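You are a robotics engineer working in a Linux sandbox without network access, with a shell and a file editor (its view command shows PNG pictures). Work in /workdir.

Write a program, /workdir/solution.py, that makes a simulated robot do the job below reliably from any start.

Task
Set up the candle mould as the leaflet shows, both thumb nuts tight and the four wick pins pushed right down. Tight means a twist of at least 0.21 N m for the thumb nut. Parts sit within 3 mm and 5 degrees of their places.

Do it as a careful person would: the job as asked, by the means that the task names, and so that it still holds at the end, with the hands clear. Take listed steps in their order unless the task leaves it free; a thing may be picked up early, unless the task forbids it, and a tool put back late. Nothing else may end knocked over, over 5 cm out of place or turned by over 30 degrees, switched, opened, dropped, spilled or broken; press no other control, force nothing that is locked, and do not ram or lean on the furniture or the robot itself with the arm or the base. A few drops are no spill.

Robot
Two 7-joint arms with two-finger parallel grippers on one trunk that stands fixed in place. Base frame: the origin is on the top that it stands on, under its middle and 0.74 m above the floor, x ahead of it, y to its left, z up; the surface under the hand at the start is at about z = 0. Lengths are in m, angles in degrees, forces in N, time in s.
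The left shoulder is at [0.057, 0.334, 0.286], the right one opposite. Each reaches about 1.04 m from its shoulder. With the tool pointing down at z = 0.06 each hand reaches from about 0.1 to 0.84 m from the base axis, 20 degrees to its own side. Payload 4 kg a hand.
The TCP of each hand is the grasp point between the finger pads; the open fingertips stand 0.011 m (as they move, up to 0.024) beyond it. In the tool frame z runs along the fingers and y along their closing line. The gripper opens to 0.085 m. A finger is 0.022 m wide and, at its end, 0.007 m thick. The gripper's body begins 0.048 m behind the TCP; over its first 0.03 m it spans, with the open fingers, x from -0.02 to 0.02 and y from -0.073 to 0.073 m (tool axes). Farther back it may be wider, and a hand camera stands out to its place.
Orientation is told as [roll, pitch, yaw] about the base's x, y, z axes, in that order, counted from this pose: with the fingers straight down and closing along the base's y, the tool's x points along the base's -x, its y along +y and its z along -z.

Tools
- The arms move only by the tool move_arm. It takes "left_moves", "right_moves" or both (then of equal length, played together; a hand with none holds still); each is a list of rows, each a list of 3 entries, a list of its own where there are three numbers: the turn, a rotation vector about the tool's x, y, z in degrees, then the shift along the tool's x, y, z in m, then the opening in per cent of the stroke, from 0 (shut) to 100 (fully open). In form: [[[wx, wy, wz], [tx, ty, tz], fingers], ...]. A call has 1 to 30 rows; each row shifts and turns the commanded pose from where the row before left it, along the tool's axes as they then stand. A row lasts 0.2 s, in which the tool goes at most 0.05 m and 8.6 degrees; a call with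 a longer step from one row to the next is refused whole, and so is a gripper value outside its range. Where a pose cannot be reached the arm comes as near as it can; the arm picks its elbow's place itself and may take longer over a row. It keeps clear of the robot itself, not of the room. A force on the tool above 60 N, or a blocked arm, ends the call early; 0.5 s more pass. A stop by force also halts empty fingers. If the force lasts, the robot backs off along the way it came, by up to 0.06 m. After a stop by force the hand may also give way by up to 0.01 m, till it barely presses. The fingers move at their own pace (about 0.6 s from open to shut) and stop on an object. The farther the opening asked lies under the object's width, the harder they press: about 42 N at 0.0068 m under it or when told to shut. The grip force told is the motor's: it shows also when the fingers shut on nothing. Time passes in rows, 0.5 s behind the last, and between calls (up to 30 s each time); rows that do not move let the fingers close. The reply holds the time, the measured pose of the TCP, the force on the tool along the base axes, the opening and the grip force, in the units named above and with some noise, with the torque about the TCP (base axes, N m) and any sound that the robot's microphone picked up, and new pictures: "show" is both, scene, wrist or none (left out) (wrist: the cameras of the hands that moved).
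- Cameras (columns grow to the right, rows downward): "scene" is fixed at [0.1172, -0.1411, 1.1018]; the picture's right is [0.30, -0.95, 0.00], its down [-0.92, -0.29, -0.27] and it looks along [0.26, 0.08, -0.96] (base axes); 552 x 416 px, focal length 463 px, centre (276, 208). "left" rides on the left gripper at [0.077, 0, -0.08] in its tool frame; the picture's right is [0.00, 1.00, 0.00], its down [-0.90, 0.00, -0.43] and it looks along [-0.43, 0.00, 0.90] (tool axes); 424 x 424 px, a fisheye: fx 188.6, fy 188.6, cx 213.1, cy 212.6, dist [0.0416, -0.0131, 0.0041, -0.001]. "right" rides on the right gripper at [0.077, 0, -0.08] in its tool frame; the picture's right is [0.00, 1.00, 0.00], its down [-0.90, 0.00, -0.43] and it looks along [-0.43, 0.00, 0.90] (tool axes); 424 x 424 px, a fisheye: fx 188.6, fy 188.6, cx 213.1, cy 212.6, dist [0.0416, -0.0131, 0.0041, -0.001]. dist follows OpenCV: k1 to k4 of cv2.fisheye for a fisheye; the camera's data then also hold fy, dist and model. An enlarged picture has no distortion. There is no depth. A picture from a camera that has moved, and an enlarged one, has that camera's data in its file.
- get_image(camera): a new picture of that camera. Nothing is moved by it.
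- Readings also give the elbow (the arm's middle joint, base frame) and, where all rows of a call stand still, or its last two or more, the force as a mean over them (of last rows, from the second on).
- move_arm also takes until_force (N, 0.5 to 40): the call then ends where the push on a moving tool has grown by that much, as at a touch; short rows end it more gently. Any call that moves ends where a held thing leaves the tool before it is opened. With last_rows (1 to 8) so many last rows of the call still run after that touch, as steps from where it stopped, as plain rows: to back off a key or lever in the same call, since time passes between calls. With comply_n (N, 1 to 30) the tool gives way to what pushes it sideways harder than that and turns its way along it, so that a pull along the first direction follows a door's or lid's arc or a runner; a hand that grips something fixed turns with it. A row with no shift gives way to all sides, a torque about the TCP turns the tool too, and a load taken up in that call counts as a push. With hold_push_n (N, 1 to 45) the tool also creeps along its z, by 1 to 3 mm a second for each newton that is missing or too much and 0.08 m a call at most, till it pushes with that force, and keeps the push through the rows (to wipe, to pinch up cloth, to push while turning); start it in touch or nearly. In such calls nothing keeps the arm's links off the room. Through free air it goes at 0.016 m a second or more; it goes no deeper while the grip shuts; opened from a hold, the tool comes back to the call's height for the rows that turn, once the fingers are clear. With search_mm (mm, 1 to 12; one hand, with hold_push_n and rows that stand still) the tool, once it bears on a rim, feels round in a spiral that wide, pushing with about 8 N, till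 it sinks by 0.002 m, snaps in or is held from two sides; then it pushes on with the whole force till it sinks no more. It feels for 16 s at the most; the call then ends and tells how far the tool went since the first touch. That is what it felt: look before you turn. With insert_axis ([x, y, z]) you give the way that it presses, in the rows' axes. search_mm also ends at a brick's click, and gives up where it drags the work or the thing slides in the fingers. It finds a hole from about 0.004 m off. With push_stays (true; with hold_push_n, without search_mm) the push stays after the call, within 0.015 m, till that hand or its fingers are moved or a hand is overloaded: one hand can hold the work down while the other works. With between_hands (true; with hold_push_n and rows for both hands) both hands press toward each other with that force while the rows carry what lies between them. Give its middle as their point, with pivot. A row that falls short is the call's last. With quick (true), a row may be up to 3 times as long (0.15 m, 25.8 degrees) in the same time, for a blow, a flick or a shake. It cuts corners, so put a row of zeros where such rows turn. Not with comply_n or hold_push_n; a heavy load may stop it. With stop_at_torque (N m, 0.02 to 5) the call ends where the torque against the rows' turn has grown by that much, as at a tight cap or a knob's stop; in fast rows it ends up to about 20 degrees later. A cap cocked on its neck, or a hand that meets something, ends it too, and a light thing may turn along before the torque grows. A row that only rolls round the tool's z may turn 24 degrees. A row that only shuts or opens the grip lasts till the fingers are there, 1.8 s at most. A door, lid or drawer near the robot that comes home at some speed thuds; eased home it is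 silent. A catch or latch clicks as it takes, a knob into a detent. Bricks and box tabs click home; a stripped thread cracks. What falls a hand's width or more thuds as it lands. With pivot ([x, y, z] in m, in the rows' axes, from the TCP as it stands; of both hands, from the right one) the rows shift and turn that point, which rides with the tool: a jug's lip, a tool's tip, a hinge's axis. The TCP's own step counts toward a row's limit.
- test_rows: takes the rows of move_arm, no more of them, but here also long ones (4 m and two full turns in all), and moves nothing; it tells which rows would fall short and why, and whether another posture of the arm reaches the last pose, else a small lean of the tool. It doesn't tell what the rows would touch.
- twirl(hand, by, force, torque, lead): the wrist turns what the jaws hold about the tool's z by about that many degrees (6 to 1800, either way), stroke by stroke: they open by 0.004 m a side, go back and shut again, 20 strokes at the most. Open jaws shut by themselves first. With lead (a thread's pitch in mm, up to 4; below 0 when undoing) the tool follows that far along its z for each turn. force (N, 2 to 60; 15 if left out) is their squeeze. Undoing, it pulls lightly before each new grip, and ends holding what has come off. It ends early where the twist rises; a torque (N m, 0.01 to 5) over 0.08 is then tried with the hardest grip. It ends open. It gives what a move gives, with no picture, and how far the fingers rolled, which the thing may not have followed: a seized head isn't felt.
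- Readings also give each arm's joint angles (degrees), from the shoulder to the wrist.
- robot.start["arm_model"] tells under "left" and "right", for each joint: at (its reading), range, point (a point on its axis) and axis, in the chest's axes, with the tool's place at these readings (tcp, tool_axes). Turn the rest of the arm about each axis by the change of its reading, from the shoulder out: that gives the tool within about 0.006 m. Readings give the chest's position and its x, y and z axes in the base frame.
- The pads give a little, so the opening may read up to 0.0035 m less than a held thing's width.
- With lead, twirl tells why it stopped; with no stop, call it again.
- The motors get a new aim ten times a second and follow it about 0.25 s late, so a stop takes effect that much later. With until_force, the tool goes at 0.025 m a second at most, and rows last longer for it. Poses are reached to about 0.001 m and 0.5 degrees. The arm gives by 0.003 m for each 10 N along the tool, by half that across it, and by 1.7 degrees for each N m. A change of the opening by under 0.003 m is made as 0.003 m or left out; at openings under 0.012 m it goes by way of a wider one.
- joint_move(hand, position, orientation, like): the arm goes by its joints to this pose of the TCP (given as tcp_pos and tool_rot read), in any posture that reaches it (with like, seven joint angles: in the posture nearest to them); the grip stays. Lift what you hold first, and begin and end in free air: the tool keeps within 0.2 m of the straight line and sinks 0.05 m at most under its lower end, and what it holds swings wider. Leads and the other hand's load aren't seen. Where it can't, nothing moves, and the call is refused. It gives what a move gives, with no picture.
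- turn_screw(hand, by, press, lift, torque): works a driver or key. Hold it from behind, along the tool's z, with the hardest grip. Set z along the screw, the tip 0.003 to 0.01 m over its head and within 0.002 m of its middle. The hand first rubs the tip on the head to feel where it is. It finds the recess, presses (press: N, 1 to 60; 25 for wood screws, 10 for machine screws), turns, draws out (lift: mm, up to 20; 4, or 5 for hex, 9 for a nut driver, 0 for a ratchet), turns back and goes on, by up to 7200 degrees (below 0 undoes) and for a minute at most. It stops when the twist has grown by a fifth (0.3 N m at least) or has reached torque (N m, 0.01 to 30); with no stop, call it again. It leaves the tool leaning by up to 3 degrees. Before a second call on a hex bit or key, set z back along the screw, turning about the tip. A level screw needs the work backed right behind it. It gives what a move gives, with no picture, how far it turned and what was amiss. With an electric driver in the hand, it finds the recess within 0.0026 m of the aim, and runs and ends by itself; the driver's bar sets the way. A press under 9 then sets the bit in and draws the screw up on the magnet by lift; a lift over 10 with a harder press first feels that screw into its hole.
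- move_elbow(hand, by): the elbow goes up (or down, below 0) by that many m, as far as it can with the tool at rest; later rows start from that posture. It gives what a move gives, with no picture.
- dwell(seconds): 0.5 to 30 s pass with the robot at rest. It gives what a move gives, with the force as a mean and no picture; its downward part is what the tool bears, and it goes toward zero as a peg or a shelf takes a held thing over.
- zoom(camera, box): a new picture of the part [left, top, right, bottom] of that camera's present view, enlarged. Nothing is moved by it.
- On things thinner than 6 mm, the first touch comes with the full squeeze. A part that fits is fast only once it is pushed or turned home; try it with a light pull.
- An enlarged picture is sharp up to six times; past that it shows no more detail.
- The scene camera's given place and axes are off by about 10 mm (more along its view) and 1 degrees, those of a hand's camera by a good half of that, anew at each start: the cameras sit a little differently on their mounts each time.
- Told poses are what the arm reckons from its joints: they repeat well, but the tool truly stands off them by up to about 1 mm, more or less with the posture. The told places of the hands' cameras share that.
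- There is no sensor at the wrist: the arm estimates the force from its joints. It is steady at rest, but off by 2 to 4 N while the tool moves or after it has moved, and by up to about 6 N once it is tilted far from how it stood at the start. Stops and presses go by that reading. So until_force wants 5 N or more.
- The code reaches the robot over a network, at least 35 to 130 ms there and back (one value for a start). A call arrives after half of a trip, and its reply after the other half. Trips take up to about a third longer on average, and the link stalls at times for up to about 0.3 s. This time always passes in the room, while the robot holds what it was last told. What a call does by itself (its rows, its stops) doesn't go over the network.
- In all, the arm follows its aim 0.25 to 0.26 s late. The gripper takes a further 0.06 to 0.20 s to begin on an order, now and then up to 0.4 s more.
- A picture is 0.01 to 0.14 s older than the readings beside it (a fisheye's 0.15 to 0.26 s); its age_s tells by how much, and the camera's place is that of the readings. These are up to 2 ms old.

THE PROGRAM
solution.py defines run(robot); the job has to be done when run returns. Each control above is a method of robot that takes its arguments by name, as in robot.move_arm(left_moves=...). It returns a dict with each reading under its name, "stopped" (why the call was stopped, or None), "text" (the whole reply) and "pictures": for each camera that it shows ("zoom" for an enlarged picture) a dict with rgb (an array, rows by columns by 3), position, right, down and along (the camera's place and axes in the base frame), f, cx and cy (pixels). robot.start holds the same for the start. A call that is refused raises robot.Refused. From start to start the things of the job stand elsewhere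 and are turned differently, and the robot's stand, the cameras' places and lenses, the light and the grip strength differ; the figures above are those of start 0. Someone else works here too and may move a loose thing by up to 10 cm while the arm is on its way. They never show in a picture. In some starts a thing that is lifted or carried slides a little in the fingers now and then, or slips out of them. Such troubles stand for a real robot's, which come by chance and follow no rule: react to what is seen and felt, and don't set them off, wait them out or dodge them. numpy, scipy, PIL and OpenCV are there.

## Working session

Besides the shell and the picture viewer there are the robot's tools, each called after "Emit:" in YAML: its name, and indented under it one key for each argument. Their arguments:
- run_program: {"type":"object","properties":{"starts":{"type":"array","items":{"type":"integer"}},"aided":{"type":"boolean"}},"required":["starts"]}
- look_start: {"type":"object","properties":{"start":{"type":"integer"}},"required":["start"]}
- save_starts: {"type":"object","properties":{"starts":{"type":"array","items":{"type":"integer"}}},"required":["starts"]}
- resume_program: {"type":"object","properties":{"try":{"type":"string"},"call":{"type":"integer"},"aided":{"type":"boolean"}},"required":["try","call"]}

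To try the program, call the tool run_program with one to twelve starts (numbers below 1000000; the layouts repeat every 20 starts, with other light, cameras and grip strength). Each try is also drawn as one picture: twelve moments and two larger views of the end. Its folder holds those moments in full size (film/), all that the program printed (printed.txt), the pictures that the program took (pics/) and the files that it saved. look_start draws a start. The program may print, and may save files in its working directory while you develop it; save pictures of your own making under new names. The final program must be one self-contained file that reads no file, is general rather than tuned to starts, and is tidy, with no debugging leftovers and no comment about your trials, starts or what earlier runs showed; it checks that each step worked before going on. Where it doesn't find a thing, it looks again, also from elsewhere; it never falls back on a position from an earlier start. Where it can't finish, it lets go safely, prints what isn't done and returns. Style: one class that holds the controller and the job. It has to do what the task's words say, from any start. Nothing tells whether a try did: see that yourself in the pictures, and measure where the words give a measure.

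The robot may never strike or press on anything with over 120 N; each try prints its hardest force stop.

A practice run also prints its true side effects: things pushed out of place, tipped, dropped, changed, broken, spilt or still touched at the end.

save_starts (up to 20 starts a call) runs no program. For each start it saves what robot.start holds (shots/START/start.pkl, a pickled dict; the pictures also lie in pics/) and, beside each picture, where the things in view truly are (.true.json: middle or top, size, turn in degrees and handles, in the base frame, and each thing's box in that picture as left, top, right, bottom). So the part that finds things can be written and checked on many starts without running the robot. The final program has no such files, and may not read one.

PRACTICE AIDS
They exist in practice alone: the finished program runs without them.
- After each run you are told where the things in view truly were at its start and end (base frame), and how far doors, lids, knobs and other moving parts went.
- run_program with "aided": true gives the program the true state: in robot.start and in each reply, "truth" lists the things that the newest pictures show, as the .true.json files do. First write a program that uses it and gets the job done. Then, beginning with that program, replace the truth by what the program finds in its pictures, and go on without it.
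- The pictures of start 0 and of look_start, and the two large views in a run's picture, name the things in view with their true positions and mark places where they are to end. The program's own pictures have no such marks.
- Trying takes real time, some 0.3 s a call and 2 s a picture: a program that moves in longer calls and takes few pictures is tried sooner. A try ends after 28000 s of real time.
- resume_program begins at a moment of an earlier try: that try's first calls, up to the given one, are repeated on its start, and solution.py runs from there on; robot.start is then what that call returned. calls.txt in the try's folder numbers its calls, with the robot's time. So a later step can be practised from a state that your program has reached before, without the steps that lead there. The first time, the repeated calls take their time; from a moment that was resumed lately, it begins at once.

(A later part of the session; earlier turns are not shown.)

```bash
cd /workdir && cat src/c_control.py
```

```text
# ----------------------------------------------------------------- the job

# Clearances in mm with their costs: from measured things, and from the generous outlines of the rest.
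MARGINS = ((14, 0.0), (9, 1.0), (6, 2.5), (4, 5.0), (2, 12.0))
CLUTTER_MARGINS = ((12, 0.0), (6, 1.0), (2, 2.5), (-2, 5.0), (-6, 9.0), (-10, 15.0), (-16, 25.0))
WRIST = 0.31
MAST = (-0.05, 0.0)
SAFE_HEIGHT = 0.2
FINGER_ROOM = 6
NUT_TORQUES = (0.34, 0.34, 0.3, 0.27, 0.24, 0.22)
THREAD_PITCH = 1.25
PIN_PUSH = 45
TRIES = 10
STILL = np.zeros((2, 3))
# Places to look from: the arm's side, then how far ahead and to the left of the mould's guide bar (m).
STATIONS = ((-1, -0.06, -0.42), (1, -0.06, 0.4), (1, -0.22, 0.15), (-1, -0.22, -0.15), (1, -0.3, 0.42),
            (1, -0.1, 0.08), (1, 0.04, 0.26), (-1, 0.02, -0.22), (-1, -0.3, -0.36), (1, -0.34, 0.0), (-1, -0.3, -0.05))

# The parts in the leaflet's order, all in mm: their places along the mould, the height of their feet
# there, how far above that they first meet the mould, by how much they may miss it there and still
# slide in, and the aim's likely errors (along, across and in degrees).
SEATS = {
    'plug': Bag(places=CELLS, height=12, entry=8, play=2.5, scatter=(1.5, 1.5, 0)),
    'tube': Bag(places=CELLS, height=26, entry=12, play=3, scatter=(1.8, 1.5, 0)),
    'plate': Bag(places=(0,), height=111, entry=55.5, play=1.5, scatter=(0.9, 0.9, 0.2)),
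    'spacer': Bag(places=RODS, height=124, entry=42.5, play=1.8, scatter=(1.2, 1.2, 0)),
    'bar': Bag(places=(0,), height=144, entry=22.5, play=1.5, scatter=(0.9, 0.9, 0.2)),
    'nut': Bag(places=RODS, height=154, entry=12.5, play=1.5, scatter=(1.2, 1.2, 0)),
    'pin': Bag(places=CELLS, height=19, entry=135, play=3.2, scatter=(3, 1.2, 0)),
}
STEPS = [(kind, place) for kind, seat in SEATS.items() for place in seat.places]
# How far round a part the stand that it comes on may reach, and how high it is at most (m).
STANDS = {'pin': (0.05, 0.07), 'plate': (0.16, 0.02), 'bar': (0.12, 0.02)}


def seat_pose(kind, place):
    return shift(place * MM, 0, SEATS[kind].height * MM)


def mouths(kind):
    """The points of a part that have to find their way on to or into the mould."""
    return np.outer(RODS if kind in LONG else (0,), (MM, 0, 0))


def mast_gap(elbow, tool):
    """How near the forearm comes to the robot's mast."""
    return norm(np.linspace(elbow, apply(tool, (0, 0, -WRIST)), 8)[:, :2] - MAST, axis=1).min()


def both_ways(angles):
    return sorted({sign * angle for angle in angles for sign in (-1, 1)}, key=abs)


def either_end(thing):
    """The moves that leave a thing as it lies but for which end counts as its foot."""
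    return [np.eye(4)] + [upside_down(thing.kind)] * (thing.kind in REVERSIBLE and lean(thing.pose) > 20)


def grip(width, tips, tilts=(0,), rolls=(0,), aside=0, seats=True, flipped=False):
    """A way to hold a part: its width there, the fingertips' height over its foot (or, if flipped, under
    its top), the hand's possible tilts along and across the pads, how far toward the pads' lower corner
    the part's axis lies, and whether the part can be seated when held so."""
    return Bag(width=width, tips=tips, tilts=tilts, rolls=rolls, aside=aside, seats=seats, flipped=flipped)


def grasp_pose(kind, hold, tilt):
    """The tool's pose in the frame of the part that it holds."""
    start = upside_down(kind) if hold.flipped else np.eye(4)
    height = hold.tips + (11 - hold.aside) * abs(np.sin(tilt * DEG))
    return (start @ shift(z=height * MM) @ spin(0, tilt) @ DOWN
            @ shift(np.sign(tilt) * hold.aside * MM, 0, -fingertip(hold.width) * MM))


GRIPS = {
    'plug': [grip(33, 15), grip(40, 3, seats=False), grip(40, 3, (15, 30, 45, 60), aside=6, seats=False),
             grip(40, 9, (30, 45, 60), aside=6, seats=False, flipped=True)],
    'tube': [grip(40, 62, (0, 15, 30)), grip(40, 55, (45, 60, 75), aside=6)],
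    'plate': [grip(54, 2.5, (0, 10, 20, 30), (0, 6))],
    'spacer': [grip(20, 4, (0, 15)), grip(20, 3, (30, 45, 60), aside=3)],
    'bar': [grip(20, 1, (0, 10, 20), (0, 7, 14, 21))],
    'nut': [grip(30, 5), grip(30, 2, (15, 30, 45, 60), aside=6, seats=False),
            grip(30, 2, (30, 45, 60), aside=6, seats=False, flipped=True)],
    'pin': [grip(14, 138, (0, 15)), grip(14, 135, (60, 75), aside=3)],
}


# What is raised when a step didn't work, but may on another try.
Trouble = RuntimeError


class MouldSetter:
    """Drives the two arms and does the job."""

    def __init__(self, robot):
        self.robot = robot
        self.now = dict(robot.start)
        self.arms = [self.describe_arm('left', 1), self.describe_arm('right', -1)]
        self.bench = np.eye(4)
        self.leaflet = self.wall = self.base = None
        self.clutter = np.zeros(MAP_SIZE, np.float32)
        self.table = np.zeros(MAP_SIZE, bool)
        self.loose, self.built, self.placed = [], [], None
        self.lost, self.looked_at, self.failed = [], [], []

    # ---------------------------------------------------------- readings

    def call(self, control, **arguments):
        try:
            reply = getattr(self.robot, control)(**arguments)
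        except self.robot.Refused as refusal:
            raise Trouble(f'{control} was refused: {refusal}') from None
        self.now.update(reply)
        return reply

    def tool(self, arm):
        roll, pitch, yaw = self.now[arm.name + '_tool_rot']
        return shift(*self.now[arm.name + '_tcp_pos']) @ spin(yaw, pitch, roll) @ DOWN

    def width(self, arm):
        return self.now[arm.name + '_width'] / MM

    def joints(self, arm):
        return np.radians(self.now[arm.name + '_joint angles'])

    # -------------------------------------------------------- kinematics

    def describe_arm(self, name, side):
        model, lens = self.now['arm_model'][name], self.now['pictures'][name]
        arm = Bag(name=name, side=side, parked=False, held=None, plan=None, opening=85.0,
                  lens=Bag(f=lens['f'], centre=np.array([lens['cx'], lens['cy']]) - 0.5, dist=lens['dist']),
                  at=np.radians(model['at']), limits=np.radians(model['range']),
                  points=np.array(model['point']) + self.now['chest position'],
                  axes=unit(np.array(model['axis'])))
        arm.cross = np.cross(np.eye(3), arm.axes[:, None])
        arm.tool = self.tool(arm)
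        arm.mount = inv(arm.tool) @ camera_pose(lens)
        return arm

    @staticmethod
    def forward(arm, joints):
        """The tool's pose, and a point on each joint's axis with that axis."""
        angles = (joints - arm.at)[:, None, None]
        turns = np.eye(3) + np.sin(angles) * arm.cross + (1 - np.cos(angles)) * arm.cross @ arm.cross
        rotation, place = np.eye(3), np.zeros(3)
        points, axes = np.zeros((7, 3)), np.zeros((7, 3))
        for k in range(7):
            points[k], axes[k] = rotation @ arm.points[k] + place, rotation @ arm.axes[k]
            rotation = rotation @ turns[k]
            place = points[k] - rotation @ arm.points[k]
        return frame(rotation, place) @ arm.tool, points, axes

    def posture(self, arm, pose):
        """Elbow-up joint angles for the pose, or None where it isn't well within reach."""
        def angle(start, end, axis):
            return np.arctan2(np.cross(start, end) @ axis, start @ end)

        upper, fore = 0.421, 0.314
        wrist = apply(pose, (0, 0, -WRIST))
        aim = wrist - arm.points[1]
        if not 0.255 < norm(aim) < 0.722:
            return None
        for _ in range(3):
            reach = min(norm(aim), upper + fore - MM)
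            rise = np.arccos((upper ** 2 + reach ** 2 - fore ** 2) / (2 * upper * reach))
            bend = np.arccos((reach ** 2 - upper ** 2 - fore ** 2) / (2 * upper * fore))
            joints = np.array([np.arctan2(aim[1], aim[0]) * arm.axes[0, 2],
                               np.arccos(unit(aim)[2]) - rise, 0, bend, 0, 0, 0])
            straight, points, axes = self.forward(arm, joints)
            aim = aim + wrist - apply(straight, (0, 0, -WRIST))
        hinge = unit(np.cross(straight[:3, 2], pose[:3, 2]))
        joints[4:6] = angle(axes[5], hinge, axes[4]), angle(straight[:3, 2], pose[:3, 2], hinge)
        bent, _, axes = self.forward(arm, joints)
        joints[6] = angle(bent[:3, 0], pose[:3, 0], axes[6])
        spare = np.array([10, 5, 0, 2, 60, 3, 8]) * DEG
        free = ((joints > arm.limits[:, 0] + spare) & (joints < arm.limits[:, 1] - spare)).all()
        return joints if free and mast_gap(points[3], pose) > 0.1 else None

    # ---------------------------------------------------------- the room

    def assembly(self):
        """The shapes of the mould as far as it is built, in the base's frame."""
        return group('base') + [(SHAPES[kind], seat_pose(kind, place)) for kind, place in self.built]

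    def scene(self):
        """Every known part that rests somewhere, with its pose."""
        parts = bodies(self.loose)
        if self.base is not None:
            parts += [(form, self.base @ place) for form, place in self.assembly()]
        return parts

    @contextmanager
    def leaving_out(self, things):
        """Treats these loose things as gone for a while."""
        loose = self.loose
        self.loose = [thing for thing in loose if all(thing is not other for other in things)]
        try:
            yield
        finally:
            self.loose = loose

    def stand(self):
        """Outlines of the robot's own mast and of the feet of its arms."""
        def post(x, y, radius, top):
            return np.vstack([circle(x, z, radius)[::4, :3] for z in (0, top)]) * MM + (0, y * MM, 0)

        feet = [post(*arm.points[0, :2] / MM, 50, 350) for arm in self.arms]
        block = corners(shape((174, 50, 111)), shift(-0.013))
        return feet + [block, post(0, 0, 50, 35), post(-5, 0, 20, 900), post(-65, 0, 45, 900)]

    def height_map(self, goal=None):
        """Heights of all measured things, but for the rod that a part is to go on at the goal."""
        heights = np.zeros(MAP_SIZE, np.float32)
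        parts = [(form, pose) for form, pose in self.scene()
                 if goal is None or form is not SHAPES['rod'] or apart(pose, goal) > MM]
        for points in self.stand() + [body_points(form, pose) for form, pose in parts]:
            raise_map(heights, points, points[:, 2].max())
        if self.leaflet is not None:
            back, side, _ = np.moveaxis(apply(inv(self.leaflet), MAP_POINTS) / MM, 2, 0)
            heights = np.maximum(heights, (abs(side) < 214) * np.clip((back + 3) * 1.85, 0, 272) * MM)
        if self.wall is not None:
            heights[apply(inv(self.wall), MAP_POINTS)[..., 0] > -0.015] = 2.0
        return heights.astype(np.float32)

    @staticmethod
    def hover(pose, hang=0.0):
        """The pose lifted till the fingers, or a load that hangs so far below, pass over the parts."""
        return at_height(pose, max(pose[2, 3] + 0.03, SAFE_HEIGHT + max(hang, 0.025)))

    def way_is_free(self, arm, start, end, points, heights):
        """Tells whether the points, which ride on the tool, pass over the heights in a joint move."""
        way = np.linspace(start, end, 34)[1:-1]
        for joints in way.reshape(4, 8, 7).swapaxes(0, 1).reshape(-1, 7)[::-1]:
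            pose, chain, _ = self.forward(arm, joints)
            if not is_clear(heights, apply(pose, points)) or mast_gap(chain[3], pose) < 0.085:
                return False
        return True

    def route(self, arm, goal, detour):
        """The fewest postures by way of which the arm gets freely to the goal; a detour has one at least."""
        start, end = self.joints(arm), self.posture(arm, goal)
        if end is None:
            raise Trouble(f'a pose is out of reach of the {arm.name} arm')
        stops = []
        for (out, height), part in product(product((0.4, 0.27, 0.52), (0.32, 0.42)), (0.5, 0, 1, 0.25, 0.75)):
            stops.append(self.posture(arm, shift(arm.points[1, 0] + out, arm.points[1, 1], height) @ DOWN))
            stops[-1][[0, 6]] = (start + part * (end - start))[[0, 6]]
        lifts = [self.posture(arm, shift(z=rise) @ pose) for rise in (0.06, 0.12) for pose in (self.tool(arm), goal)]
        stops += [joints for joints in lifts if joints is not None]
        stops.sort(key=lambda joints: np.random.rand() if detour else norm(joints - start) + norm(joints - end))
        heights, points = self.height_map(), hand_points(self.width(arm))[::3]
        if arm.held:
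            points = np.vstack([points, body_points(SHAPES[arm.held.kind], arm.held.in_hand)])
        for margin, clutter_margin in ((14, 14), (4, 4), (2, -16), (-6, -40)):
            grown = np.maximum(widen(heights, margin), widen(self.clutter, clutter_margin))
            unreached, routes = dict(enumerate(stops)), [[start]]
            for route in routes:
                if len(route) > detour and self.way_is_free(arm, route[-1], end, points, grown):
                    return route[1:] + [end]
                for k, joints in list(unreached.items()):
                    if self.way_is_free(arm, route[-1], joints, points, grown):
                        routes.append(route + [unreached.pop(k)])
        raise Trouble(f'there is no free way for the {arm.name} arm')

    # ------------------------------------------------------------ motion

    def check_grip(self, arm):
        thing = arm.held
        if thing and (self.width(arm) < thing.width - 6 or 'left the tool' in (self.now['stopped'] or '')):
            arm.held = None
            self.lost.append((thing.kind, self.tool(arm)))
            raise Trouble(f'the {thing.kind} has slipped out')

    def send(self, arm, rows, **options):
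        """Plays rows of turn and shift; returns why they were stopped, or None."""
        rows = [[np.degrees(turning).tolist(), list(map(float, way)), arm.opening / 0.85]
                for turning, way in rows]
        for first in range(0, len(rows), 30):
            reply = self.call('move_arm', **{arm.name + '_moves': rows[first:first + 30]}, **options)
            self.check_grip(arm)
            if reply['stopped']:
                return reply['stopped']
        return None

    def move(self, arm, goal, step=0.04, rest=2, **options):
        """Goes straight to the goal, reckoned from the measured pose, and lets the arm settle."""
        change = inv(self.tool(arm)) @ goal
        turning = twist(change)
        count = int(max(norm(change[:3, 3]) / step, norm(turning) / 0.13)) + 1
        rows = [(turning / count, turn(-turning * k / count) @ change[:3, 3] / count) for k in range(count)]
        return self.send(arm, rows + [STILL] * rest, **options)

    def feel(self, arm, goal, force=9, step=0.005):
        """Goes slowly toward the goal and stops at a touch; returns how far it stays short (mm)."""
        self.move(arm, goal, step, until_force=force)
        return norm(self.tool(arm)[:3, 3] - goal[:3, 3]) / MM

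    def fingers(self, arm, opening):
        arm.opening = float(np.clip(opening, 0, 85))
        self.send(arm, [STILL])

    def glide(self, arm, end, goal=None, halvings=3):
        """Moves the joints evenly to the end posture, in pieces where the robot wants that; tells if it could."""
        start = self.joints(arm)
        poses = np.array([self.forward(arm, joints)[0] for joints in np.linspace(start, end, 15)])
        path, goal = poses[:, :3, 3], poses[-1] if goal is None else goal
        bulge = norm(path - np.linspace(path[0], path[-1], 15), axis=1).max()
        if bulge < 0.16 and path[:, 2].min() > path[[0, -1], 2].min() - 0.04:
            orientation = Rotation.from_matrix((goal @ DOWN)[:3, :3]).as_euler('xyz', degrees=True)
            with suppress(self.robot.Refused):
                self.now.update(self.robot.joint_move(hand=arm.name, position=goal[:3, 3].tolist(),
                                                      orientation=orientation.tolist(), like=np.degrees(end).tolist()))
                arm.parked = False
                self.check_grip(arm)
                if self.now['stopped']:
                    raise Trouble(f'the {arm.name} arm was stopped on its way')
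                return True
        return halvings > 0 and self.glide(arm, (start + end) / 2, None, halvings - 1) \
            and self.glide(arm, end, goal, halvings - 1)

    def swing(self, arm, goal):
        """Goes by the joints to a pose in free air."""
        for detour in (False, True):
            *stops, end = self.route(arm, goal, detour)
            if all(self.glide(arm, joints) for joints in stops) and self.glide(arm, end, goal):
                return self.call('dwell', seconds=0.5)
        raise Trouble(f'the {arm.name} arm refuses the way')

    def park(self, arm):
        """Turns the arm aside, along the wall and high above the table."""
        if not arm.parked:
            aside = frame(self.bench[:3, :3]) @ shift(y=0.26 * arm.side) @ spin(180)
            self.swing(arm, at_height(shift(*arm.points[1]) @ aside @ DOWN, 0.42))
            arm.parked = True

    def travel(self, arm, goal):
        self.park(self.arms[arm is self.arms[0]])
        self.swing(arm, goal)

    def go_over(self, place):
        """Brings an open hand, as upright as it can be, over this place; returns its arm."""
        heights, options = widen(np.maximum(self.height_map(), self.clutter), 12), []
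        for arm, yaw, tilt in product(self.arms, range(0, 360, 30), (0, -20, -40)):
            pose = self.hover(shift(*place[:2]) @ spin(yaw, tilt) @ DOWN)
            low, high = self.posture(arm, shift(z=-0.04) @ pose), self.posture(arm, pose)
            if low is not None and high is not None and is_clear(heights, apply(pose, hand_points(85))):
                options.append((abs(high - self.joints(arm)).max() + abs(high[6]) + arm.parked - tilt, arm, pose))
        if not options:
            raise Trouble('no hand can get over a place')
        _, arm, pose = min(options, key=lambda option: option[0])
        self.travel(arm, pose)
        self.fingers(arm, 85)
        return arm

    def rise(self, arm):
        """Lifts the hand straight up to where it can travel."""
        here = self.tool(arm)
        hang = here[2, 3] - underside(arm.held.kind, here @ arm.held.in_hand) if arm.held else 0
        if here[2, 3] < SAFE_HEIGHT + max(hang, 0.025) - 0.005:
            self.move(arm, shift(z=0.02) @ here, step=0.01, rest=0)
            self.move(arm, self.hover(here, hang), step=0.03, rest=0)

    # ----------------------------------------------------------- looking

    def view(self, arm, box=None):
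        """The hand camera's whole picture, or an enlarged one of the box."""
        if box is None:
            picture = self.robot.get_image(camera=arm.name)['pictures'][arm.name]
        else:
            picture = self.robot.zoom(camera=arm.name, box=box)['pictures']['zoom']
        view = make_view(picture, self.tool(arm) @ arm.mount)
        view.tool, view.boxes = self.tool(arm), finger_boxes(self.width(arm))
        view.dist = arm.lens.dist if box is None else None
        return view

    def zoom(self, arm, points, pad):
        """An enlarged picture of the points and of pad (m) round them."""
        points = np.atleast_2d(points)
        eye = Bag(pose=self.tool(arm) @ arm.mount, **vars(arm.lens))
        pixels = project(eye, points)
        border = pad * eye.f / norm(points - eye.pose[:3, 3], axis=1).min()
        limit = 0.9 * eye.centre.min()
        low = np.clip(pixels.min(0) - border, eye.centre - limit, eye.centre + limit)
        high = np.clip(pixels.max(0) + border, eye.centre - limit, eye.centre + limit)
        half = np.clip((high - low).max() / 2, 30, 150)
        middle = np.clip((low + high) / 2, eye.centre - limit + half, eye.centre + limit - half)
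        return self.view(arm, np.rint([*(middle - half), *(middle + half)]).astype(int).tolist())

    def calibrate(self, arm):
        """Finds how the camera really sits on the hand from its views of the finger pads; tells if it did."""
        shots = []
        for opening in (85, 51):
            self.fingers(arm, opening)
            self.call('dwell', seconds=0.5)
            pads = finger_pads(self.width(arm))
            points = body_points(pads, np.eye(4))
            for side in (-1, 1):
                view = self.zoom(arm, apply(self.tool(arm), points[points[:, 1] * side > 0]), 0.011)
                view.boxes = None
                shots.append((view, pads))
        self.fingers(arm, 85)

        def sights(offset):
            return [sight(view, [(pads, view.tool @ offset)], view.tool @ offset) for view, pads in shots]

        rough = search(sights(np.eye(4)), np.array([16, 16, 28, 0, 0, 0]) * UNITS, np.array([1, 1, 2, 1, 1, 1]) * UNITS)
        fits = []
        for seam in (0, -1.55, 1.55):
            offset = rough @ shift(y=seam * MM)
            for _ in range(2):
                found = fit(sights(offset), np.array([8, 8, 12, 0.7, 0.7, 0.7]) * UNITS, offset)
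                offset = offset @ found.change
            fits.append((found.match, offset))
        match, offset = max(fits, key=lambda pair: pair[0])
        if match > 0.6:
            arm.mount = inv(offset) @ arm.mount
        return match > 0.8
```

```bash
cd /workdir && sed -n 1,330p src/d_job.py
```

```text
    def locate(self, arm, thing, span):
        """Measures a loose thing within span (mm) of where it was; tells whether it is there."""
        form, long = SHAPES[thing.kind], thing.kind in LONG
        points, pivot = body_points(form, thing.pose), thing.pose if long else hub(thing)
        racked = thing.kind == 'pin' and lean(thing.pose) < 20
        reach = 0.2 if long else 0.025 if racked else 0.055
        views = [self.zoom(arm, points[norm(points - pivot[:3, 3], axis=1) < reach], span * MM)]
        if long:
            views += [self.zoom(arm, apply(thing.pose, np.array([(0, 0, 0.01), (x, 0, 0.01)])), 0.03)
                      for x in (-0.12, 0.12)]
        tilt, yaw = 4 if thing.askew else 2 if racked else 0.1, 0.01 + 4 * np.sin(lean(thing.pose) * DEG)
        sigmas = (5, 5, 2, 3, 1, 3) if long else (5, 5, 3 if thing.askew else 0.3, tilt, tilt, yaw)
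        spans = (span, span, 4 * thing.askew, 0, 0, span / 5 if long else yaw)
        with self.leaving_out([thing]):
            found = measure(views, [(form, inv(pivot) @ thing.pose)], pivot, sigmas, spans, self.scene())
        if found.match < 0.5 or found.count < 15:
            return False
        thing.pose = (shift(*found.pose[:3, 3]) if racked else found.pose) @ inv(pivot) @ thing.pose
        return True

    def locate_base(self, arm, spots):
        """Measures the mould, with closer looks at the spots (its own mm)."""
        screens = bodies(self.loose)
        if arm.held:
            screens.append((SHAPES[arm.held.kind], self.tool(arm) @ arm.held.in_hand))
        views = [self.zoom(arm, corners(SHAPES['base'], self.base), 0.005)]
        views += [self.zoom(arm, apply(self.base, np.array(spot) * MM), 0.035) for spot in spots]
        level = shift(*self.base[:2, 3]) @ spin(heading(self.base))
        found = measure(views, self.assembly(), level, (5, 5, 0.3, 0.002, 0.002, 2), (7, 7, 0, 0, 0, 1.5), screens)
        if found.match < 0.33 or found.count < 60:
            self.lost.append(('base', self.base))
            raise Trouble('the mould is not where it was')
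        self.base = found.pose

    def look_in_hand(self, arm):
        """Measures how the held part sits between the fingers, searching ever wider if it has slid."""
        thing, tool = arm.held, self.tool(arm)
        form, pose = SHAPES[thing.kind], tool @ thing.in_hand
        points = body_points(form, pose)
        if thing.kind in LONG:
            points = points[apply(inv(tool), points)[:, 0] > -0.06]
        views = [self.zoom(arm, points, 0.008)]
        pivot = tool @ shift(z=(fingertip(thing.width) - 8) * MM)
        best = Bag(pose=pivot, match=0.35)
        for spans in (None, (3, 0, 4, 0, 3, 0), (8, 0, 14, 0, 14, 0)):
            found = measure(views, [(form, inv(pivot) @ pose)], pivot, (3, 0.3, 3, 0.5, 3, 0.4), spans, self.scene())
            if found.match > best.match + 0.1 and found.count > 25:
                best = found
            if best.match > 0.75:
                break
        thing.in_hand = inv(tool) @ best.pose @ inv(pivot) @ pose

    def inspect(self, arm, kind, seat):
        """The pose of a part that has been let go at its seat, though perhaps not yet right down."""
        form, proud = SHAPES[kind], 6 * (kind in ('nut', 'pin'))
        pose = shift(z=proud * MM) @ self.base @ seat
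        points = body_points(form, pose)
        views = [self.zoom(arm, points[points[:, 2] > points[:, 2].max() - 0.03], 0.008 + proud * MM)]
        found = measure(views, [(form, np.eye(4))], pose, (1.5, 1.5, 1 + proud, 0.3, 0.3, 0.2),
                        (2, 2, 1.4 * proud, 0, 0, 0), self.scene())
        return found.pose if found.match > 0.45 else None

    # ------------------------------------------------------------ survey

    def chart(self, arm):
        tiles = [self.view(arm, [left, top, left + 140, top + 140]) for top in (25, 135) for left in (20, 142, 264)]
        limbs = []
        for other in self.arms:
            pose, points, _ = self.forward(other, self.joints(other))
            chain = [points[1] * (1, 1, 0), points[1], points[3], apply(pose, (0, 0, -WRIST))]
            chain += [pose[:3, 3]] * (other is not arm)
            limbs += [point for ends in zip(chain, chain[1:]) for point in np.linspace(*ends, 12)]
        return make_chart(self.view(arm), tiles, limbs)

    def tour(self, charts, stations):
        """Adds a chart from high above each station, or from as near as the arm gets, and yields after each."""
        for side, ahead, left in stations:
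            arm, wanted = self.arms[side < 0], at_height(self.bench @ shift(ahead, left), 0.42)
            way = self.home(arm)[:3, 3] - wanted[:3, 3]
            poses = (shift(*(way * part)) @ wanted @ spin(yaw * side) @ DOWN
                     for part, yaw in product(np.arange(0, 1, 0.1), (45, 90, 0, 135, -45)))
            pose = next((pose for pose in poses if self.posture(arm, pose) is not None), None)
            if pose is not None and not arm.held and all(apart(pose, chart.whole.tool) > 0.06 for chart in charts):
                with suppress(Trouble):
                    self.travel(arm, pose)
                    self.fingers(arm, 85)
                    charts.append(self.chart(arm))
                    yield

    @staticmethod
    def home(arm):
        return shift(0.25, 0.19 * arm.side, 0.42) @ spin(0, -10) @ DOWN

    def first_look(self):
        """Raises both hands, calibrates their cameras and finds how the bench lies before the robot."""
        for arm in self.arms:
            self.move(arm, self.home(arm), rest=0)
        for arm in self.arms:
            for yaw in (0, 40, 80):
                self.swing(arm, self.home(arm) @ spin(-yaw * arm.side))
                if self.calibrate(arm):
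                    break
        charts = [self.chart(arm) for arm in self.arms]
        for kind, behind in (('bar', 0.0), ('base', 0.1)):
            for thing in find_things(charts, kind, 1):
                self.bench = shift(*thing.pose[:2, 3]) @ spin(heading(thing.pose) % 180 - 90) @ shift(behind)
                self.wall = self.bench @ shift(x=0.17)
                return charts
        self.bench = shift(x=0.3)
        return charts

    def missing(self, kind):
        """How many parts of this kind are neither on the mould nor known to lie loose."""
        kinds = [other for other, _ in self.built] + [self.placed] + [thing.kind for thing in self.loose]
        return len(SEATS[kind].places) - kinds.count(kind)

    def survey(self):
        """Looks from one place after another till the mould and all its parts are found, and maps the rest."""
        charts = self.first_look()
        for _ in self.tour(charts, STATIONS):
            if len(charts) > 3 and (self.base is not None or self.find_base(charts)):
                self.take_stock(charts)
                for kind in filter(self.missing, SEATS) if len(charts) > 4 else ():
                    if kind not in LONG and self.examine(kind, self.suspects(charts, kind, True)):
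                        self.take_stock(charts)
                if not any(map(self.missing, SEATS)):
                    break
        if self.base is None:
            raise Trouble('the base is not to be seen')

    def find_base(self, charts):
        bases = find_things(charts, 'base', 1)
        if self.built:
            bases = [confirm(charts, Bag(kind='base', pose=pose, contrast=1), self.assembly(), ())
                     for pose in [self.base] + [base.pose @ spin(yaw) for base in bases for yaw in (0, 180)]]
            bases = [base for base in bases if base.match > 0.45]
        if bases:
            pose = max(bases, key=lambda base: base.match).pose
            self.base = pose @ spin(180 * (self.base is not None and pose[:3, 0] @ self.base[:3, 0] < 0))
        return bool(bases)

    def find_missing(self, charts, kind):
        self.loose += find_things(charts, kind, self.missing(kind), [Bag(kind='base', pose=self.base)] + self.loose)

    def outlines(self):
        leaflet = [] if self.leaflet is None else [(LEAFLET, self.leaflet)]
        return [body_points(form, pose) for form, pose in self.scene() + leaflet] + self.stand()

    def take_stock(self, charts):
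        """Finds the parts as they are laid out, the furniture, and what else stands on the table."""
        for kind in filter(self.missing, list(LOOKS)[1:]):
            self.find_missing(charts, kind)
        pins = [thing for thing in self.loose if thing.kind == 'pin']
        pins = [pin for pin in pins if in_rack(pin, pins)]
        if self.leaflet is None and len(pins) > 1:
            self.leaflet, self.wall = find_furniture(charts, pins)
            self.bench[:3, :3] = self.wall[:3, :3]
        self.clutter, self.table = clutter_heights(charts, self.outlines())
        for thing in [Bag(kind='base', pose=self.base)] + self.loose:
            radius, top = STANDS.get(thing.kind, (0.17 if thing.kind == 'base' else 0.05, 1))
            self.table |= around(thing.pose, radius)
            np.minimum(self.clutter, top, out=self.clutter, where=around(thing.pose, radius))

    def suspects(self, charts, kind, anywhere):
        """Places that may hold a missing part: first by its colour, then new blobs; as a rule on the table only."""
        blobs = (clutter_heights(charts, self.outlines())[0] > 0) & (widen(self.clutter, 6) == 0)
        places = [at_height(thing.pose, LOOKS[kind].height * MM)[:3, 3] for thing in round_candidates(charts, kind)
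                  if thing.contrast > (0.33 if anywhere else 0.5) * LOOKS[kind].full]
        pins = [hub(thing) @ frame(self.bench[:3, :3]) for thing in self.loose if thing.kind == kind == 'pin']
        places = [apply(pin, (0, side * 0.039, 0)) for pin in pins for side in (-1, 1)] + places
        table = widen(np.float32(self.table), -10) > 0
        places = [place for place in places + blob_places(charts, kind, blobs)
                  if anywhere or table[tuple(map_cells(place))]]
        return sorted(places, key=lambda place: not table[tuple(map_cells(place))])

    def examine(self, kind, places):
        """Looks closely at a few of the places for missing parts, and notes them however they lie."""
        heights, looks, before = self.height_map(), 0, len(self.loose)
        taken = [hub(Bag(kind=kind, pose=pose)) for form, pose in self.scene() if form is SHAPES[kind]]
        for place in places:
            spot = shift(*place)
            if looks == 3 or not self.missing(kind):
                break
            if heights[tuple(map_cells(place))] > 0.15 or any(apart(spot, pose) < 0.016 for pose in taken):
                continue
            if any(other == kind and apart(spot, pose) < 0.016 for other, pose in self.looked_at):
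                continue
            self.looked_at.append((kind, spot))
            with suppress(Trouble):
                views = [self.zoom(self.go_over(place), place, 0.07 if kind == 'tube' else 0.055)]
                floor, looks = np.median(heights[around(spot, 0.012)]), looks + 1
                screens = [(form, pose) for form, pose in self.scene() if form is not SHAPES['base']]
                thing = identify(views, kind, place, floor, screens)
                if thing and all(norm((hub(thing) - pose)[:3, 3]) > 0.011 for pose in taken):
                    self.loose.append(thing)
                    taken.append(hub(thing))
                    self.clutter[around(hub(thing), 0.025)] = 0
        return len(self.loose) > before

    def seek(self, kind, near):
        """Looks for the mould or for a missing part, first where it was last and then ever farther off."""
        charts, self.looked_at = [], []
        if kind not in (*LONG, 'base') and self.examine(kind, [at_height(near, 0.012)[:3, 3]]):
            return
        stations = sorted(STATIONS, key=lambda station: apart(self.bench @ shift(*station[1:]), near))
        for _ in self.tour(charts, stations):
            if len(charts) > 1:
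                if kind in LONG:
                    self.find_missing(charts, kind)
                elif kind != 'base':
                    self.examine(kind, self.suspects(charts[-6:], kind, len(charts) > 5))
                if self.find_base(charts) if kind == 'base' else not self.missing(kind):
                    return

    # ---------------------------------------------------------- planning

    def ladders(self, without=(), goal=None):
        """Maps of the obstacles, ever less grown, each with the cost of needing it."""
        with self.leaving_out(without):
            return [[(widen(heights, margin), cost) for margin, cost in margins]
                    for heights, margins in ((self.height_map(goal), MARGINS), (self.clutter, CLUTTER_MARGINS))]

    def reaches(self, kind, pose, grasp, hold, ladders, rolls):
        """The ways in which the arms can hold a part at this pose; each has a cost."""
        opened = np.vstack([hand_points(hold.width), hand_points(hold.width + 2 * FINGER_ROOM)])
        middle, ways = shift(z=SHAPES[kind].size[2] / 2 * MM), []
        for yaw, roll in product(range(0, 360, 180 if kind in LONG else 10), both_ways(rolls)):
            turned = spin(yaw) @ middle @ spin(0, 0, roll) @ inv(middle)
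            tool = pose @ turned @ grasp
            if not all(is_clear(ladder[-1][0], apply(tool, opened[::9])) for ladder in ladders):
                continue
            above = self.hover(tool, tool[2, 3] - underside(kind, pose))
            postures = [(arm, self.posture(arm, tool), self.posture(arm, above)) for arm in self.arms]
            postures = [(arm, low, high) for arm, low, high in postures
                        if low is not None and high is not None and abs(high - low).max() < 1.5]
            points = apply(tool, opened if postures else opened[:1])
            squeeze = sum(next((cost for grown, cost in ladder if is_clear(grown, points)), np.inf)
                          for ladder in ladders)
            for arm, low, high in postures if squeeze < np.inf else ():
                repeats = sum(arm is other and apart(tool, tried) < 0.03 and norm(twist(inv(tool) @ tried)) < 0.4
                              for other, tried in self.failed)
                ways.append(Bag(arm=arm, turned=turned, tool=tool, above=above, joints=high,
                                cost=squeeze + abs(roll) / 4 + 10 * repeats + 2 * (abs(low[6]) > 2.6)))
        return ways

    def can_pick(self, thing, limit=np.inf):
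        """Tells whether some grip gets at the thing for less than this cost."""
        ladders, kind = self.ladders([thing]), thing.kind
        return any(way.cost < limit for ends in either_end(thing) for hold in GRIPS[kind]
                   for tilt in both_ways(hold.tilts) for way in
                   self.reaches(kind, thing.pose @ ends, grasp_pose(kind, hold, tilt), hold, ladders, hold.rolls))

    def plan(self, things, goal, seating):
        """The best way to bring one of the things to the goal pose, or None."""
        kind, best = things[0].kind, None
        around_goal = self.ladders(things * (len(things) == 1), goal)
        choices = [(thing, ends, ladders) for thing in things for ladders in [self.ladders([thing])]
                   for ends in either_end(thing)]
        holds = [(tilt, hold) for hold in GRIPS[kind] if hold.seats or not seating for tilt in both_ways(hold.tilts)]
        for tilt, hold in sorted(holds, key=lambda pair: abs(pair[0])):
            if best and best.cost < abs(tilt) / 5 + 2 * (tilt != best.tilt):
                continue
            grasp = grasp_pose(kind, hold, tilt)
            puts = self.reaches(kind, goal, grasp, hold, around_goal, (0,))
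            for thing, ends, ladders in choices if puts else ():
                for pick in self.reaches(kind, thing.pose @ ends, grasp, hold, ladders, hold.rolls):
                    arm = pick.arm
                    approach = abs(pick.joints - self.joints(arm)).max() / 3 + 0.7 * arm.parked
                    for put in (put for put in puts if put.arm is arm):
                        cost = abs(tilt) / 5 + pick.cost + put.cost + approach + abs(put.joints - pick.joints).max() / 3
                        cost += abs(put.joints[6]) * (kind == 'nut')
                        if best is None or cost < best.cost:
                            best = Bag(cost=cost, arm=arm, thing=thing, hold=hold, tilt=tilt, grasp=grasp, pick=pick,
                                       turned=ends @ pick.turned, put=put, spot=None if seating else goal)
        return best

    def open_spots(self, kind, rests, near, shun):
        """Well spread poses on open table for a part, the nearest to the poses near first."""
        heights = widen(np.maximum(self.height_map(), self.clutter), 26 if kind in LONG else 45)
        for pose, size in [(self.base, (380, 200, 1))] + [(hub(thing), (260, 260, 1)) for thing in shun]:
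            raise_map(heights, corners(shape(size), pose), 1)
        spots = [at_height(self.bench @ shift(x, y), 0) @ rest
                 for rest, x, y in product(rests, np.arange(-0.32, 0.1, 0.04), np.arange(-0.5, 0.5, 0.04))]
        spots = [spot for spot in spots for outline in [body_points(SHAPES[kind], spot)[::5]]
                 if outline[:, 0].min() > 0.1 and is_clear(heights, outline * (1, 1, 0))]
        chosen = []
        for spot in sorted(spots, key=lambda spot: sum(apart(spot, pose) for pose in near)):
            if all(apart(spot, other) > 0.07 or norm(twist(inv(spot) @ other)) > 1 for other in chosen):
                chosen.append(spot)
        return chosen[:14]

    def plan_by_table(self, thing, seat, shun=()):
        """A way to set the thing down where the next grip brings it on toward its seat, or None.

        A part that cannot be stood up in one go is laid on its side first.
        """
        kind, plans = thing.kind, []
        upright = [spin(yaw) for yaw in (90, 45, 135, 0)] if kind in LONG else [np.eye(4)]
        lying = [] if kind in LONG else [pose for pose in lying_poses(kind, 90) if lean(pose) < 100]
        for rests in [upright] * (kind != 'pin' and lean(thing.pose) < 135) + [lying]:
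            for spot in self.open_spots(kind, rests, (seat, thing.pose), shun):
                seating = rests is upright or kind == 'pin'
                with self.leaving_out([thing]):
                    onward = self.plan([Bag(kind=kind, pose=spot)], seat if seating else shift(*spot[:2, 3]), seating)
                plan = onward and onward.pick.cost < 4 and self.plan([thing], spot, False)
                if plan:
                    plan.cost += onward.cost + 5
                    plans.append(plan)
                if len(plans) == 3:
                    break
            if plans:
                return min(plans, key=lambda plan: plan.cost)
        return None

    def plan_room(self, thing):
        """A way to move the loose neighbour that shuts the thing in, or None."""
        def distance(other):
            return norm((body_points(SHAPES[other.kind], other.pose) - hub(thing)[:3, 3])[:, :2], axis=1).min()

        for other in sorted((other for other in self.loose if other is not thing and other.kind != 'pin'), key=distance)[:3]:
            with self.leaving_out([other]):
                helps = self.can_pick(thing)
            plan = helps and self.plan_by_table(other, self.base @ seat_pose(other.kind, 0), [thing])
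            if plan:
                return plan
        return None

    def choose(self, things, seat):
        """The best plan toward the seat: straight there, by way of the table, or by making room first."""
```

```bash
cd /workdir && sed -n 331,660p src/d_job.py
```

```text
        plans = [self.plan(things, seat, True)]
        for thing in things:
            if not any(plan and plan.cost < 14 + 10 * (plan.spot is not None) for plan in plans):
                plans.append(self.plan_by_table(thing, seat) if self.can_pick(thing) else None)
        for thing in things:
            if not any(plans):
                plans.append(self.plan_room(thing))
        if not any(plans):
            raise Trouble(f'no {things[0].kind} can be reached')
        return min(filter(None, plans), key=lambda plan: plan.cost)

    # ---------------------------------------------------------- handling

    def busy_arm(self):
        return next((arm for arm in self.arms if arm.held), None)

    @contextmanager
    def trying(self, arm, way):
        """Makes later plans shun this way of reaching unless what is done with it works."""
        self.failed.append((arm, way.tool))
        yield
        self.failed.pop()

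    def close_in(self, plan):
        """Brings the open fingers round the planned thing, measuring it on the way, and grips it."""
        arm, thing, hold = plan.arm, plan.thing, plan.hold
        tips = apply(plan.pick.tool, hand_points(hold.width))[:, 2].min()
        over = max(body_points(SHAPES[thing.kind], thing.pose)[:, 2].max() - tips, 0) + 0.014
        for span, height in ((12, over), (5, 0)):
            if not self.locate(arm, thing, span):
                self.loose = [other for other in self.loose if other is not thing]
                self.lost.append((thing.kind, hub(thing)))
                raise Trouble(f'the {thing.kind} is not where it was')
            goal = shift(z=height) @ thing.pose @ plan.turned @ plan.grasp
            if height:
                self.move(arm, at_height(goal, self.tool(arm)[2, 3]), rest=0)
            if self.feel(arm, goal, step=0.01 if height else 0.005) > 3:
                raise Trouble(f'the hand cannot get at the {thing.kind}')
        self.fingers(arm, 0)
        if abs(self.width(arm) - hold.width) > 4:
            self.fingers(arm, hold.width + 2 * FINGER_ROOM)
            raise Trouble(f'the {thing.kind} is not gripped properly')

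    def fetch(self, plan):
        """Picks the planned thing up."""
        arm, thing = plan.arm, plan.thing
        with self.trying(arm, plan.pick):
            self.fingers(arm, plan.hold.width + 2 * FINGER_ROOM)
            self.travel(arm, self.hover(plan.pick.tool))
            self.close_in(plan)
        x, _, z = (inv(self.tool(arm)) @ thing.pose @ plan.turned)[:3, 3]
        thing.in_hand, thing.width = frame(plan.grasp[:3, :3].T, (x, 0, z)), self.width(arm)
        self.loose = [other for other in self.loose if other is not thing]
        arm.held, arm.plan = thing, plan
        self.rise(arm)

    def holding(self, arm, pose, height=0.0):
        """The tool's pose that holds the part height (mm) above this pose."""
        return shift(z=height * MM) @ pose @ inv(arm.held.in_hand)

    def offsets(self, arm, pose):
        """How far the held part's mouths are from where this pose would put them (mm)."""
        points = mouths(arm.held.kind)
        return (apply(self.tool(arm) @ arm.held.in_hand, points) - apply(pose, points)) / MM

    def release(self, arm):
        thing, arm.held = arm.held, None
        self.fingers(arm, thing.width + 2 * FINGER_ROOM - 2)

    def set_down(self, arm, spot):
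        """Puts the held part down in this pose and withdraws the hand."""
        thing, tool = arm.held, self.holding(arm, spot)
        self.travel(arm, self.hover(tool, tool[2, 3] - underside(thing.kind, spot)))
        self.look_in_hand(arm)
        self.feel(arm, self.holding(arm, spot, 8), step=0.01)
        self.feel(arm, self.holding(arm, spot, -4), 6, 0.003)
        thing.pose = shift(*self.offsets(arm, spot).mean(0)[:2] * MM) @ spot
        thing.askew = thing.askew and underside(thing.kind, spot) > 0.002
        self.release(arm)
        self.loose.append(thing)
        self.rise(arm)

    def take(self, kind, seat):
        """Gets a part of this kind into a grip that can seat it; returns the arm that holds it."""
        arm = self.busy_arm()
        if arm:
            plan = arm.plan
            puts = self.reaches(kind, seat, plan.grasp, plan.hold, self.ladders(goal=seat), (0,)) * (plan.spot is None)
            plan.put = min((put for put in puts if put.arm is arm), key=lambda put: put.cost, default=None)
            if plan.put and plan.put.cost < 30:
                return arm
            self.put_back(arm)
        for _ in range(6):
            things = [thing for thing in self.loose if thing.kind == kind]
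            if not things:
                self.lost.append((kind, self.base))
                raise Trouble(f'no {kind} is to be seen')
            on_mould = [thing for thing in things if overlaps(thing, Bag(kind='base', pose=self.base))]
            plan = self.choose(on_mould[:1] or things, seat)
            self.carry_out(plan)
            if plan.spot is None:
                return plan.arm
        raise Trouble(f'the {kind} cannot be gripped for its seat')

    def carry_out(self, plan):
        """Fetches the planned thing, and sets it down again if it is bound for the table."""
        self.fetch(plan)
        if plan.spot is not None:
            with self.trying(plan.arm, plan.put):
                self.set_down(plan.arm, plan.spot @ plan.put.turned)

    def put_back(self, arm):
        self.set_down(arm, arm.held.pose @ arm.plan.turned)

    def look_ahead(self):
        """Moves parts to open places if the stack that is to grow on the base would shut them in."""
        for thing in [thing for thing in self.loose if thing.kind in ('plate', 'spacer', 'bar', 'nut')]:
            built, self.built = self.built, STEPS[:STEPS.index((thing.kind, SEATS[thing.kind].places[0]))]
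            with self.leaving_out([other for other in self.loose if other.kind in dict(self.built)]):
                shut_in, self.built = not self.can_pick(thing, 9), built
            plan = shut_in and not self.busy_arm() and self.plan_by_table(thing, self.base @ seat_pose(thing.kind, 0))
            if plan:
                self.carry_out(plan)

    # ----------------------------------------------------------- fitting

    def aim(self, arm, seat):
        """Brings the held part over its seat and measures both."""
        kind, entry, above = arm.held.kind, SEATS[arm.held.kind].entry, arm.plan.put.above
        if kind in LONG:
            poses = [shift(*(self.base[:3, 1] * side + (0, 0, 0.02))) @ above for side in (-0.1, 0.1)]
            poses = [pose for pose in poses if self.posture(arm, pose) is not None] or [above]
            self.travel(arm, min(poses, key=lambda pose: (inv(self.bench) @ pose)[0, 3]))
            self.look_in_hand(arm)
            self.locate_base(arm, [(x, 0, 150) for x in RODS])
            self.move(arm, self.holding(arm, self.base @ seat, entry + 30))
        else:
            spots = [seat[:3, 3] / MM + (0, 0, entry)]
            self.travel(arm, above)
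            self.look_in_hand(arm)
            self.locate_base(arm, spots)
            if self.offsets(arm, self.base @ seat)[0, 2] > entry + 60:
                self.feel(arm, self.holding(arm, self.base @ seat, entry + 30), step=0.01)
                self.locate_base(arm, spots)

    def line_up(self, arm, goal, height):
        """Holds the part just above its way in, as exactly as the arm can."""
        self.feel(arm, self.holding(arm, goal, height + 5))
        self.look_in_hand(arm)
        for _ in range(4):
            self.feel(arm, self.holding(arm, goal, height))
            if norm(self.offsets(arm, goal)[:, :2], axis=1).max() < 0.5:
                return

    def engage(self, arm, seat):
        """Starts the held part on its seat, shifting it after each miss; returns the pose that let it in."""
        kind, goal = arm.held.kind, self.base @ seat
        entry, play, probe = SEATS[kind].entry, SEATS[kind].play, 8 if kind in LONG else 6
        errors = np.random.default_rng().standard_t(5, (400, 3)) * SEATS[kind].scatter
        guesses = [goal @ shift(x * MM, y * MM) @ spin(yaw) for x, y, yaw in errors]
        places = np.array([apply(guess, mouths(kind))[:, :2] for guess in guesses])
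        belief = np.ones(len(guesses))

        def chance(tried):
            return (1 + np.tanh((play - norm(places - tried, axis=2) / MM) / 0.6)) / 2

        for _ in range(9):
            self.line_up(arm, goal, entry + 3)
            tried = chance(apply(self.tool(arm) @ arm.held.in_hand, mouths(kind))[:, :2])
            for force in (7,) if kind in LONG else (7, 11):
                if self.feel(arm, self.holding(arm, goal, entry - probe), force, 0.003) < 1.5:
                    break
            self.look_in_hand(arm)
            depths = entry - self.offsets(arm, goal)[:, 2]
            inside = depths > probe - 2.5
            if inside.all():
                return goal
            belief *= np.where(inside, tried, 1 - tried).prod(1) + 0.01
            goal = guesses[np.argmax([belief @ chance(place).prod(1) for place in places])]
            self.move(arm, shift(z=(depths.max() + 6) * MM) @ self.tool(arm), step=0.005, rest=0)
        raise Trouble(f'the {kind} does not go in')

    def lower(self, arm, goal, height):
        """Slides the engaged part down till it rests within height (mm) of the goal, working it if it sticks."""
        kind = arm.held.kind
        for attempt in range(4):
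            if attempt > 1:
                path = [(0, 0, 0)] + [(np.cos(k) * attempt / 2, np.sin(k) * attempt / 2, -3) for k in range(8)] + [(0, 0, -3)]
                self.send(arm, [((0, 0, 0), way * MM @ self.tool(arm)[:3, :3]) for way in np.diff(path, axis=0)])
            self.feel(arm, self.holding(arm, goal, -5), 12 if attempt else 7, 0.004)
            self.look_in_hand(arm)
            heights = self.offsets(arm, goal)[:, 2]
            if heights.max() < height:
                return
            if np.ptp(heights) > 5:
                self.feel(arm, self.holding(arm, goal, heights.max() + 2), 14)
        if self.feel(arm, self.holding(arm, goal, SEATS[kind].entry + 8), 14) > 5:
            self.release(arm)
        raise Trouble(f'the {kind} sticks above its seat')

    def twirl(self, arm, by, torque=NUT_TORQUES[0]):
        """Turns the nut between the fingers; tells whether it withstood the torque from the start."""
        reply = self.call('twirl', hand=arm.name, by=by, force=20, torque=torque, lead=np.sign(by) * THREAD_PITCH)
        arm.opening = self.width(arm)
        return 'torque asked' in reply['text'] and abs(reply['fingers rolled']) < 30

    def tighten(self, arm, seat):
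        """Runs the nut that sits on its rod down till it is tight, backing it off if it binds on the way.

        If the fingers slide on a nut that is down, it has had all they can give: less is asked to prove that.
        """
        hold, tight, torques = GRIPS['nut'][0], False, list(NUT_TORQUES)
        self.fingers(arm, hold.width + 2 * FINGER_ROOM + 2)
        for _ in range(12):
            pose = self.inspect(arm, 'nut', seat)
            if pose is None:
                break
            height = (inv(self.base @ seat) @ pose)[2, 3] / MM
            if tight and height < 2.5:
                return
            goal = shift(*pose[:3, 3]) @ spin(heading(self.tool(arm) @ DOWN)) @ grasp_pose('nut', hold, 0)
            if self.feel(arm, goal) > 3:
                break
            if tight:
                self.twirl(arm, -240)
            torque = torques.pop(0) if height < 1 and len(torques) > 1 else torques[0]
            tight = self.twirl(arm, float(np.clip(360 * (height + 2) / THREAD_PITCH, 360, 1800)), torque)
        raise Trouble('the nut does not get tight')

    def press(self, arm, seat):
        """Presses a pin that stands in the mould right down with the shut fingertips."""
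        grasp = grasp_pose('pin', grip(0, SHAPES['pin'].size[2]), 0)
        touch = shift(*(self.base @ seat)[:3, 3]) @ spin(heading(self.tool(arm) @ DOWN)) @ grasp
        self.move(arm, shift(z=0.025) @ touch, step=0.01, rest=0)
        self.fingers(arm, 0)
        self.feel(arm, shift(z=-0.008) @ touch, 15, 0.002)
        for _ in range(3):
            self.send(arm, [STILL] * 10, hold_push_n=PIN_PUSH)
            if abs(self.tool(arm)[2, 3] - touch[2, 3]) < 2 * MM:
                return
        raise Trouble('the pin does not go right down')

    def put_on(self, kind, seat):
        """Fetches a part and lets go of it on its seat; returns the arm that did."""
        arm = self.take(kind, self.base @ seat)
        seat = seat @ arm.plan.put.turned
        with self.trying(arm, arm.plan.put):
            self.aim(arm, seat)
        self.placed = kind
        goal = self.engage(arm, seat)
        self.lower(arm, self.base @ seat if kind == 'pin' else goal, {'nut': 8.5, 'pin': 12}.get(kind, 3))
        if kind == 'nut':
            arm.held = None
            self.twirl(arm, 360)
        else:
            self.release(arm)
        self.rise(arm)
        return arm

    def install(self, kind, place):
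        """Fits one part of this kind at this place along the mould (mm), or finishes what a former try began."""
        seat, arm = seat_pose(kind, place), None
        if self.busy_arm() or not self.placed:
            self.placed = None
            arm = self.put_on(kind, seat)
        if arm is None or lean(self.tool(arm) @ DOWN) > 20 or self.inspect(arm, kind, seat) is None:
            arm = self.go_over((self.base @ seat)[:3, 3])
            self.locate_base(arm, [seat[:3, 3] / MM])
            if self.inspect(arm, kind, seat) is None:
                self.placed = None
                self.lost.append((kind, self.base @ seat))
                raise Trouble(f'the {kind} is not on its seat')
        if kind == 'nut':
            self.tighten(arm, seat)
        elif kind == 'pin':
            self.press(arm, seat)
        self.rise(arm)
        self.built.append((kind, place))
        self.placed = None

    # ----------------------------------------------------------- the job

    def persist(self, step, *arguments):
        """Does a step; after a mishap it lifts the hands, seeks what got lost and tries again."""
        for attempt in range(TRIES):
            try:
                for arm in self.arms * (attempt > 0):
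                    self.rise(arm)
                while self.lost:
                    kind, near = self.lost.pop()
                    if kind == 'base' or self.missing(kind):
                        self.seek(kind, near)
                return step(*arguments)
            except Trouble as trouble:
                last = trouble
        raise last

    def withdraw(self):
        """Puts back whatever a hand still holds and turns both arms aside."""
        for arm in self.arms:
            with suppress(Trouble):
                self.rise(arm)
                if arm.held:
                    self.put_back(arm)
        for arm in self.arms:
            with suppress(Trouble):
                self.park(arm)

    def work(self):
        try:
            self.survey()
            for kind, place in STEPS:
                if (kind, place) == ('tube', CELLS[0]):
                    with suppress(Trouble):
                        self.persist(self.look_ahead)
                self.persist(self.install, kind, place)
        except Exception as trouble:
            left = [kind for kind, _ in STEPS[len(self.built):]]
            print(f'Stopped: {trouble}. Not done:', ', '.join(f'{left.count(kind)} x {kind}' for kind in dict.fromkeys(left)))
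        finally:
            self.withdraw()


def run(robot):
    MouldSetter(robot).work()
```

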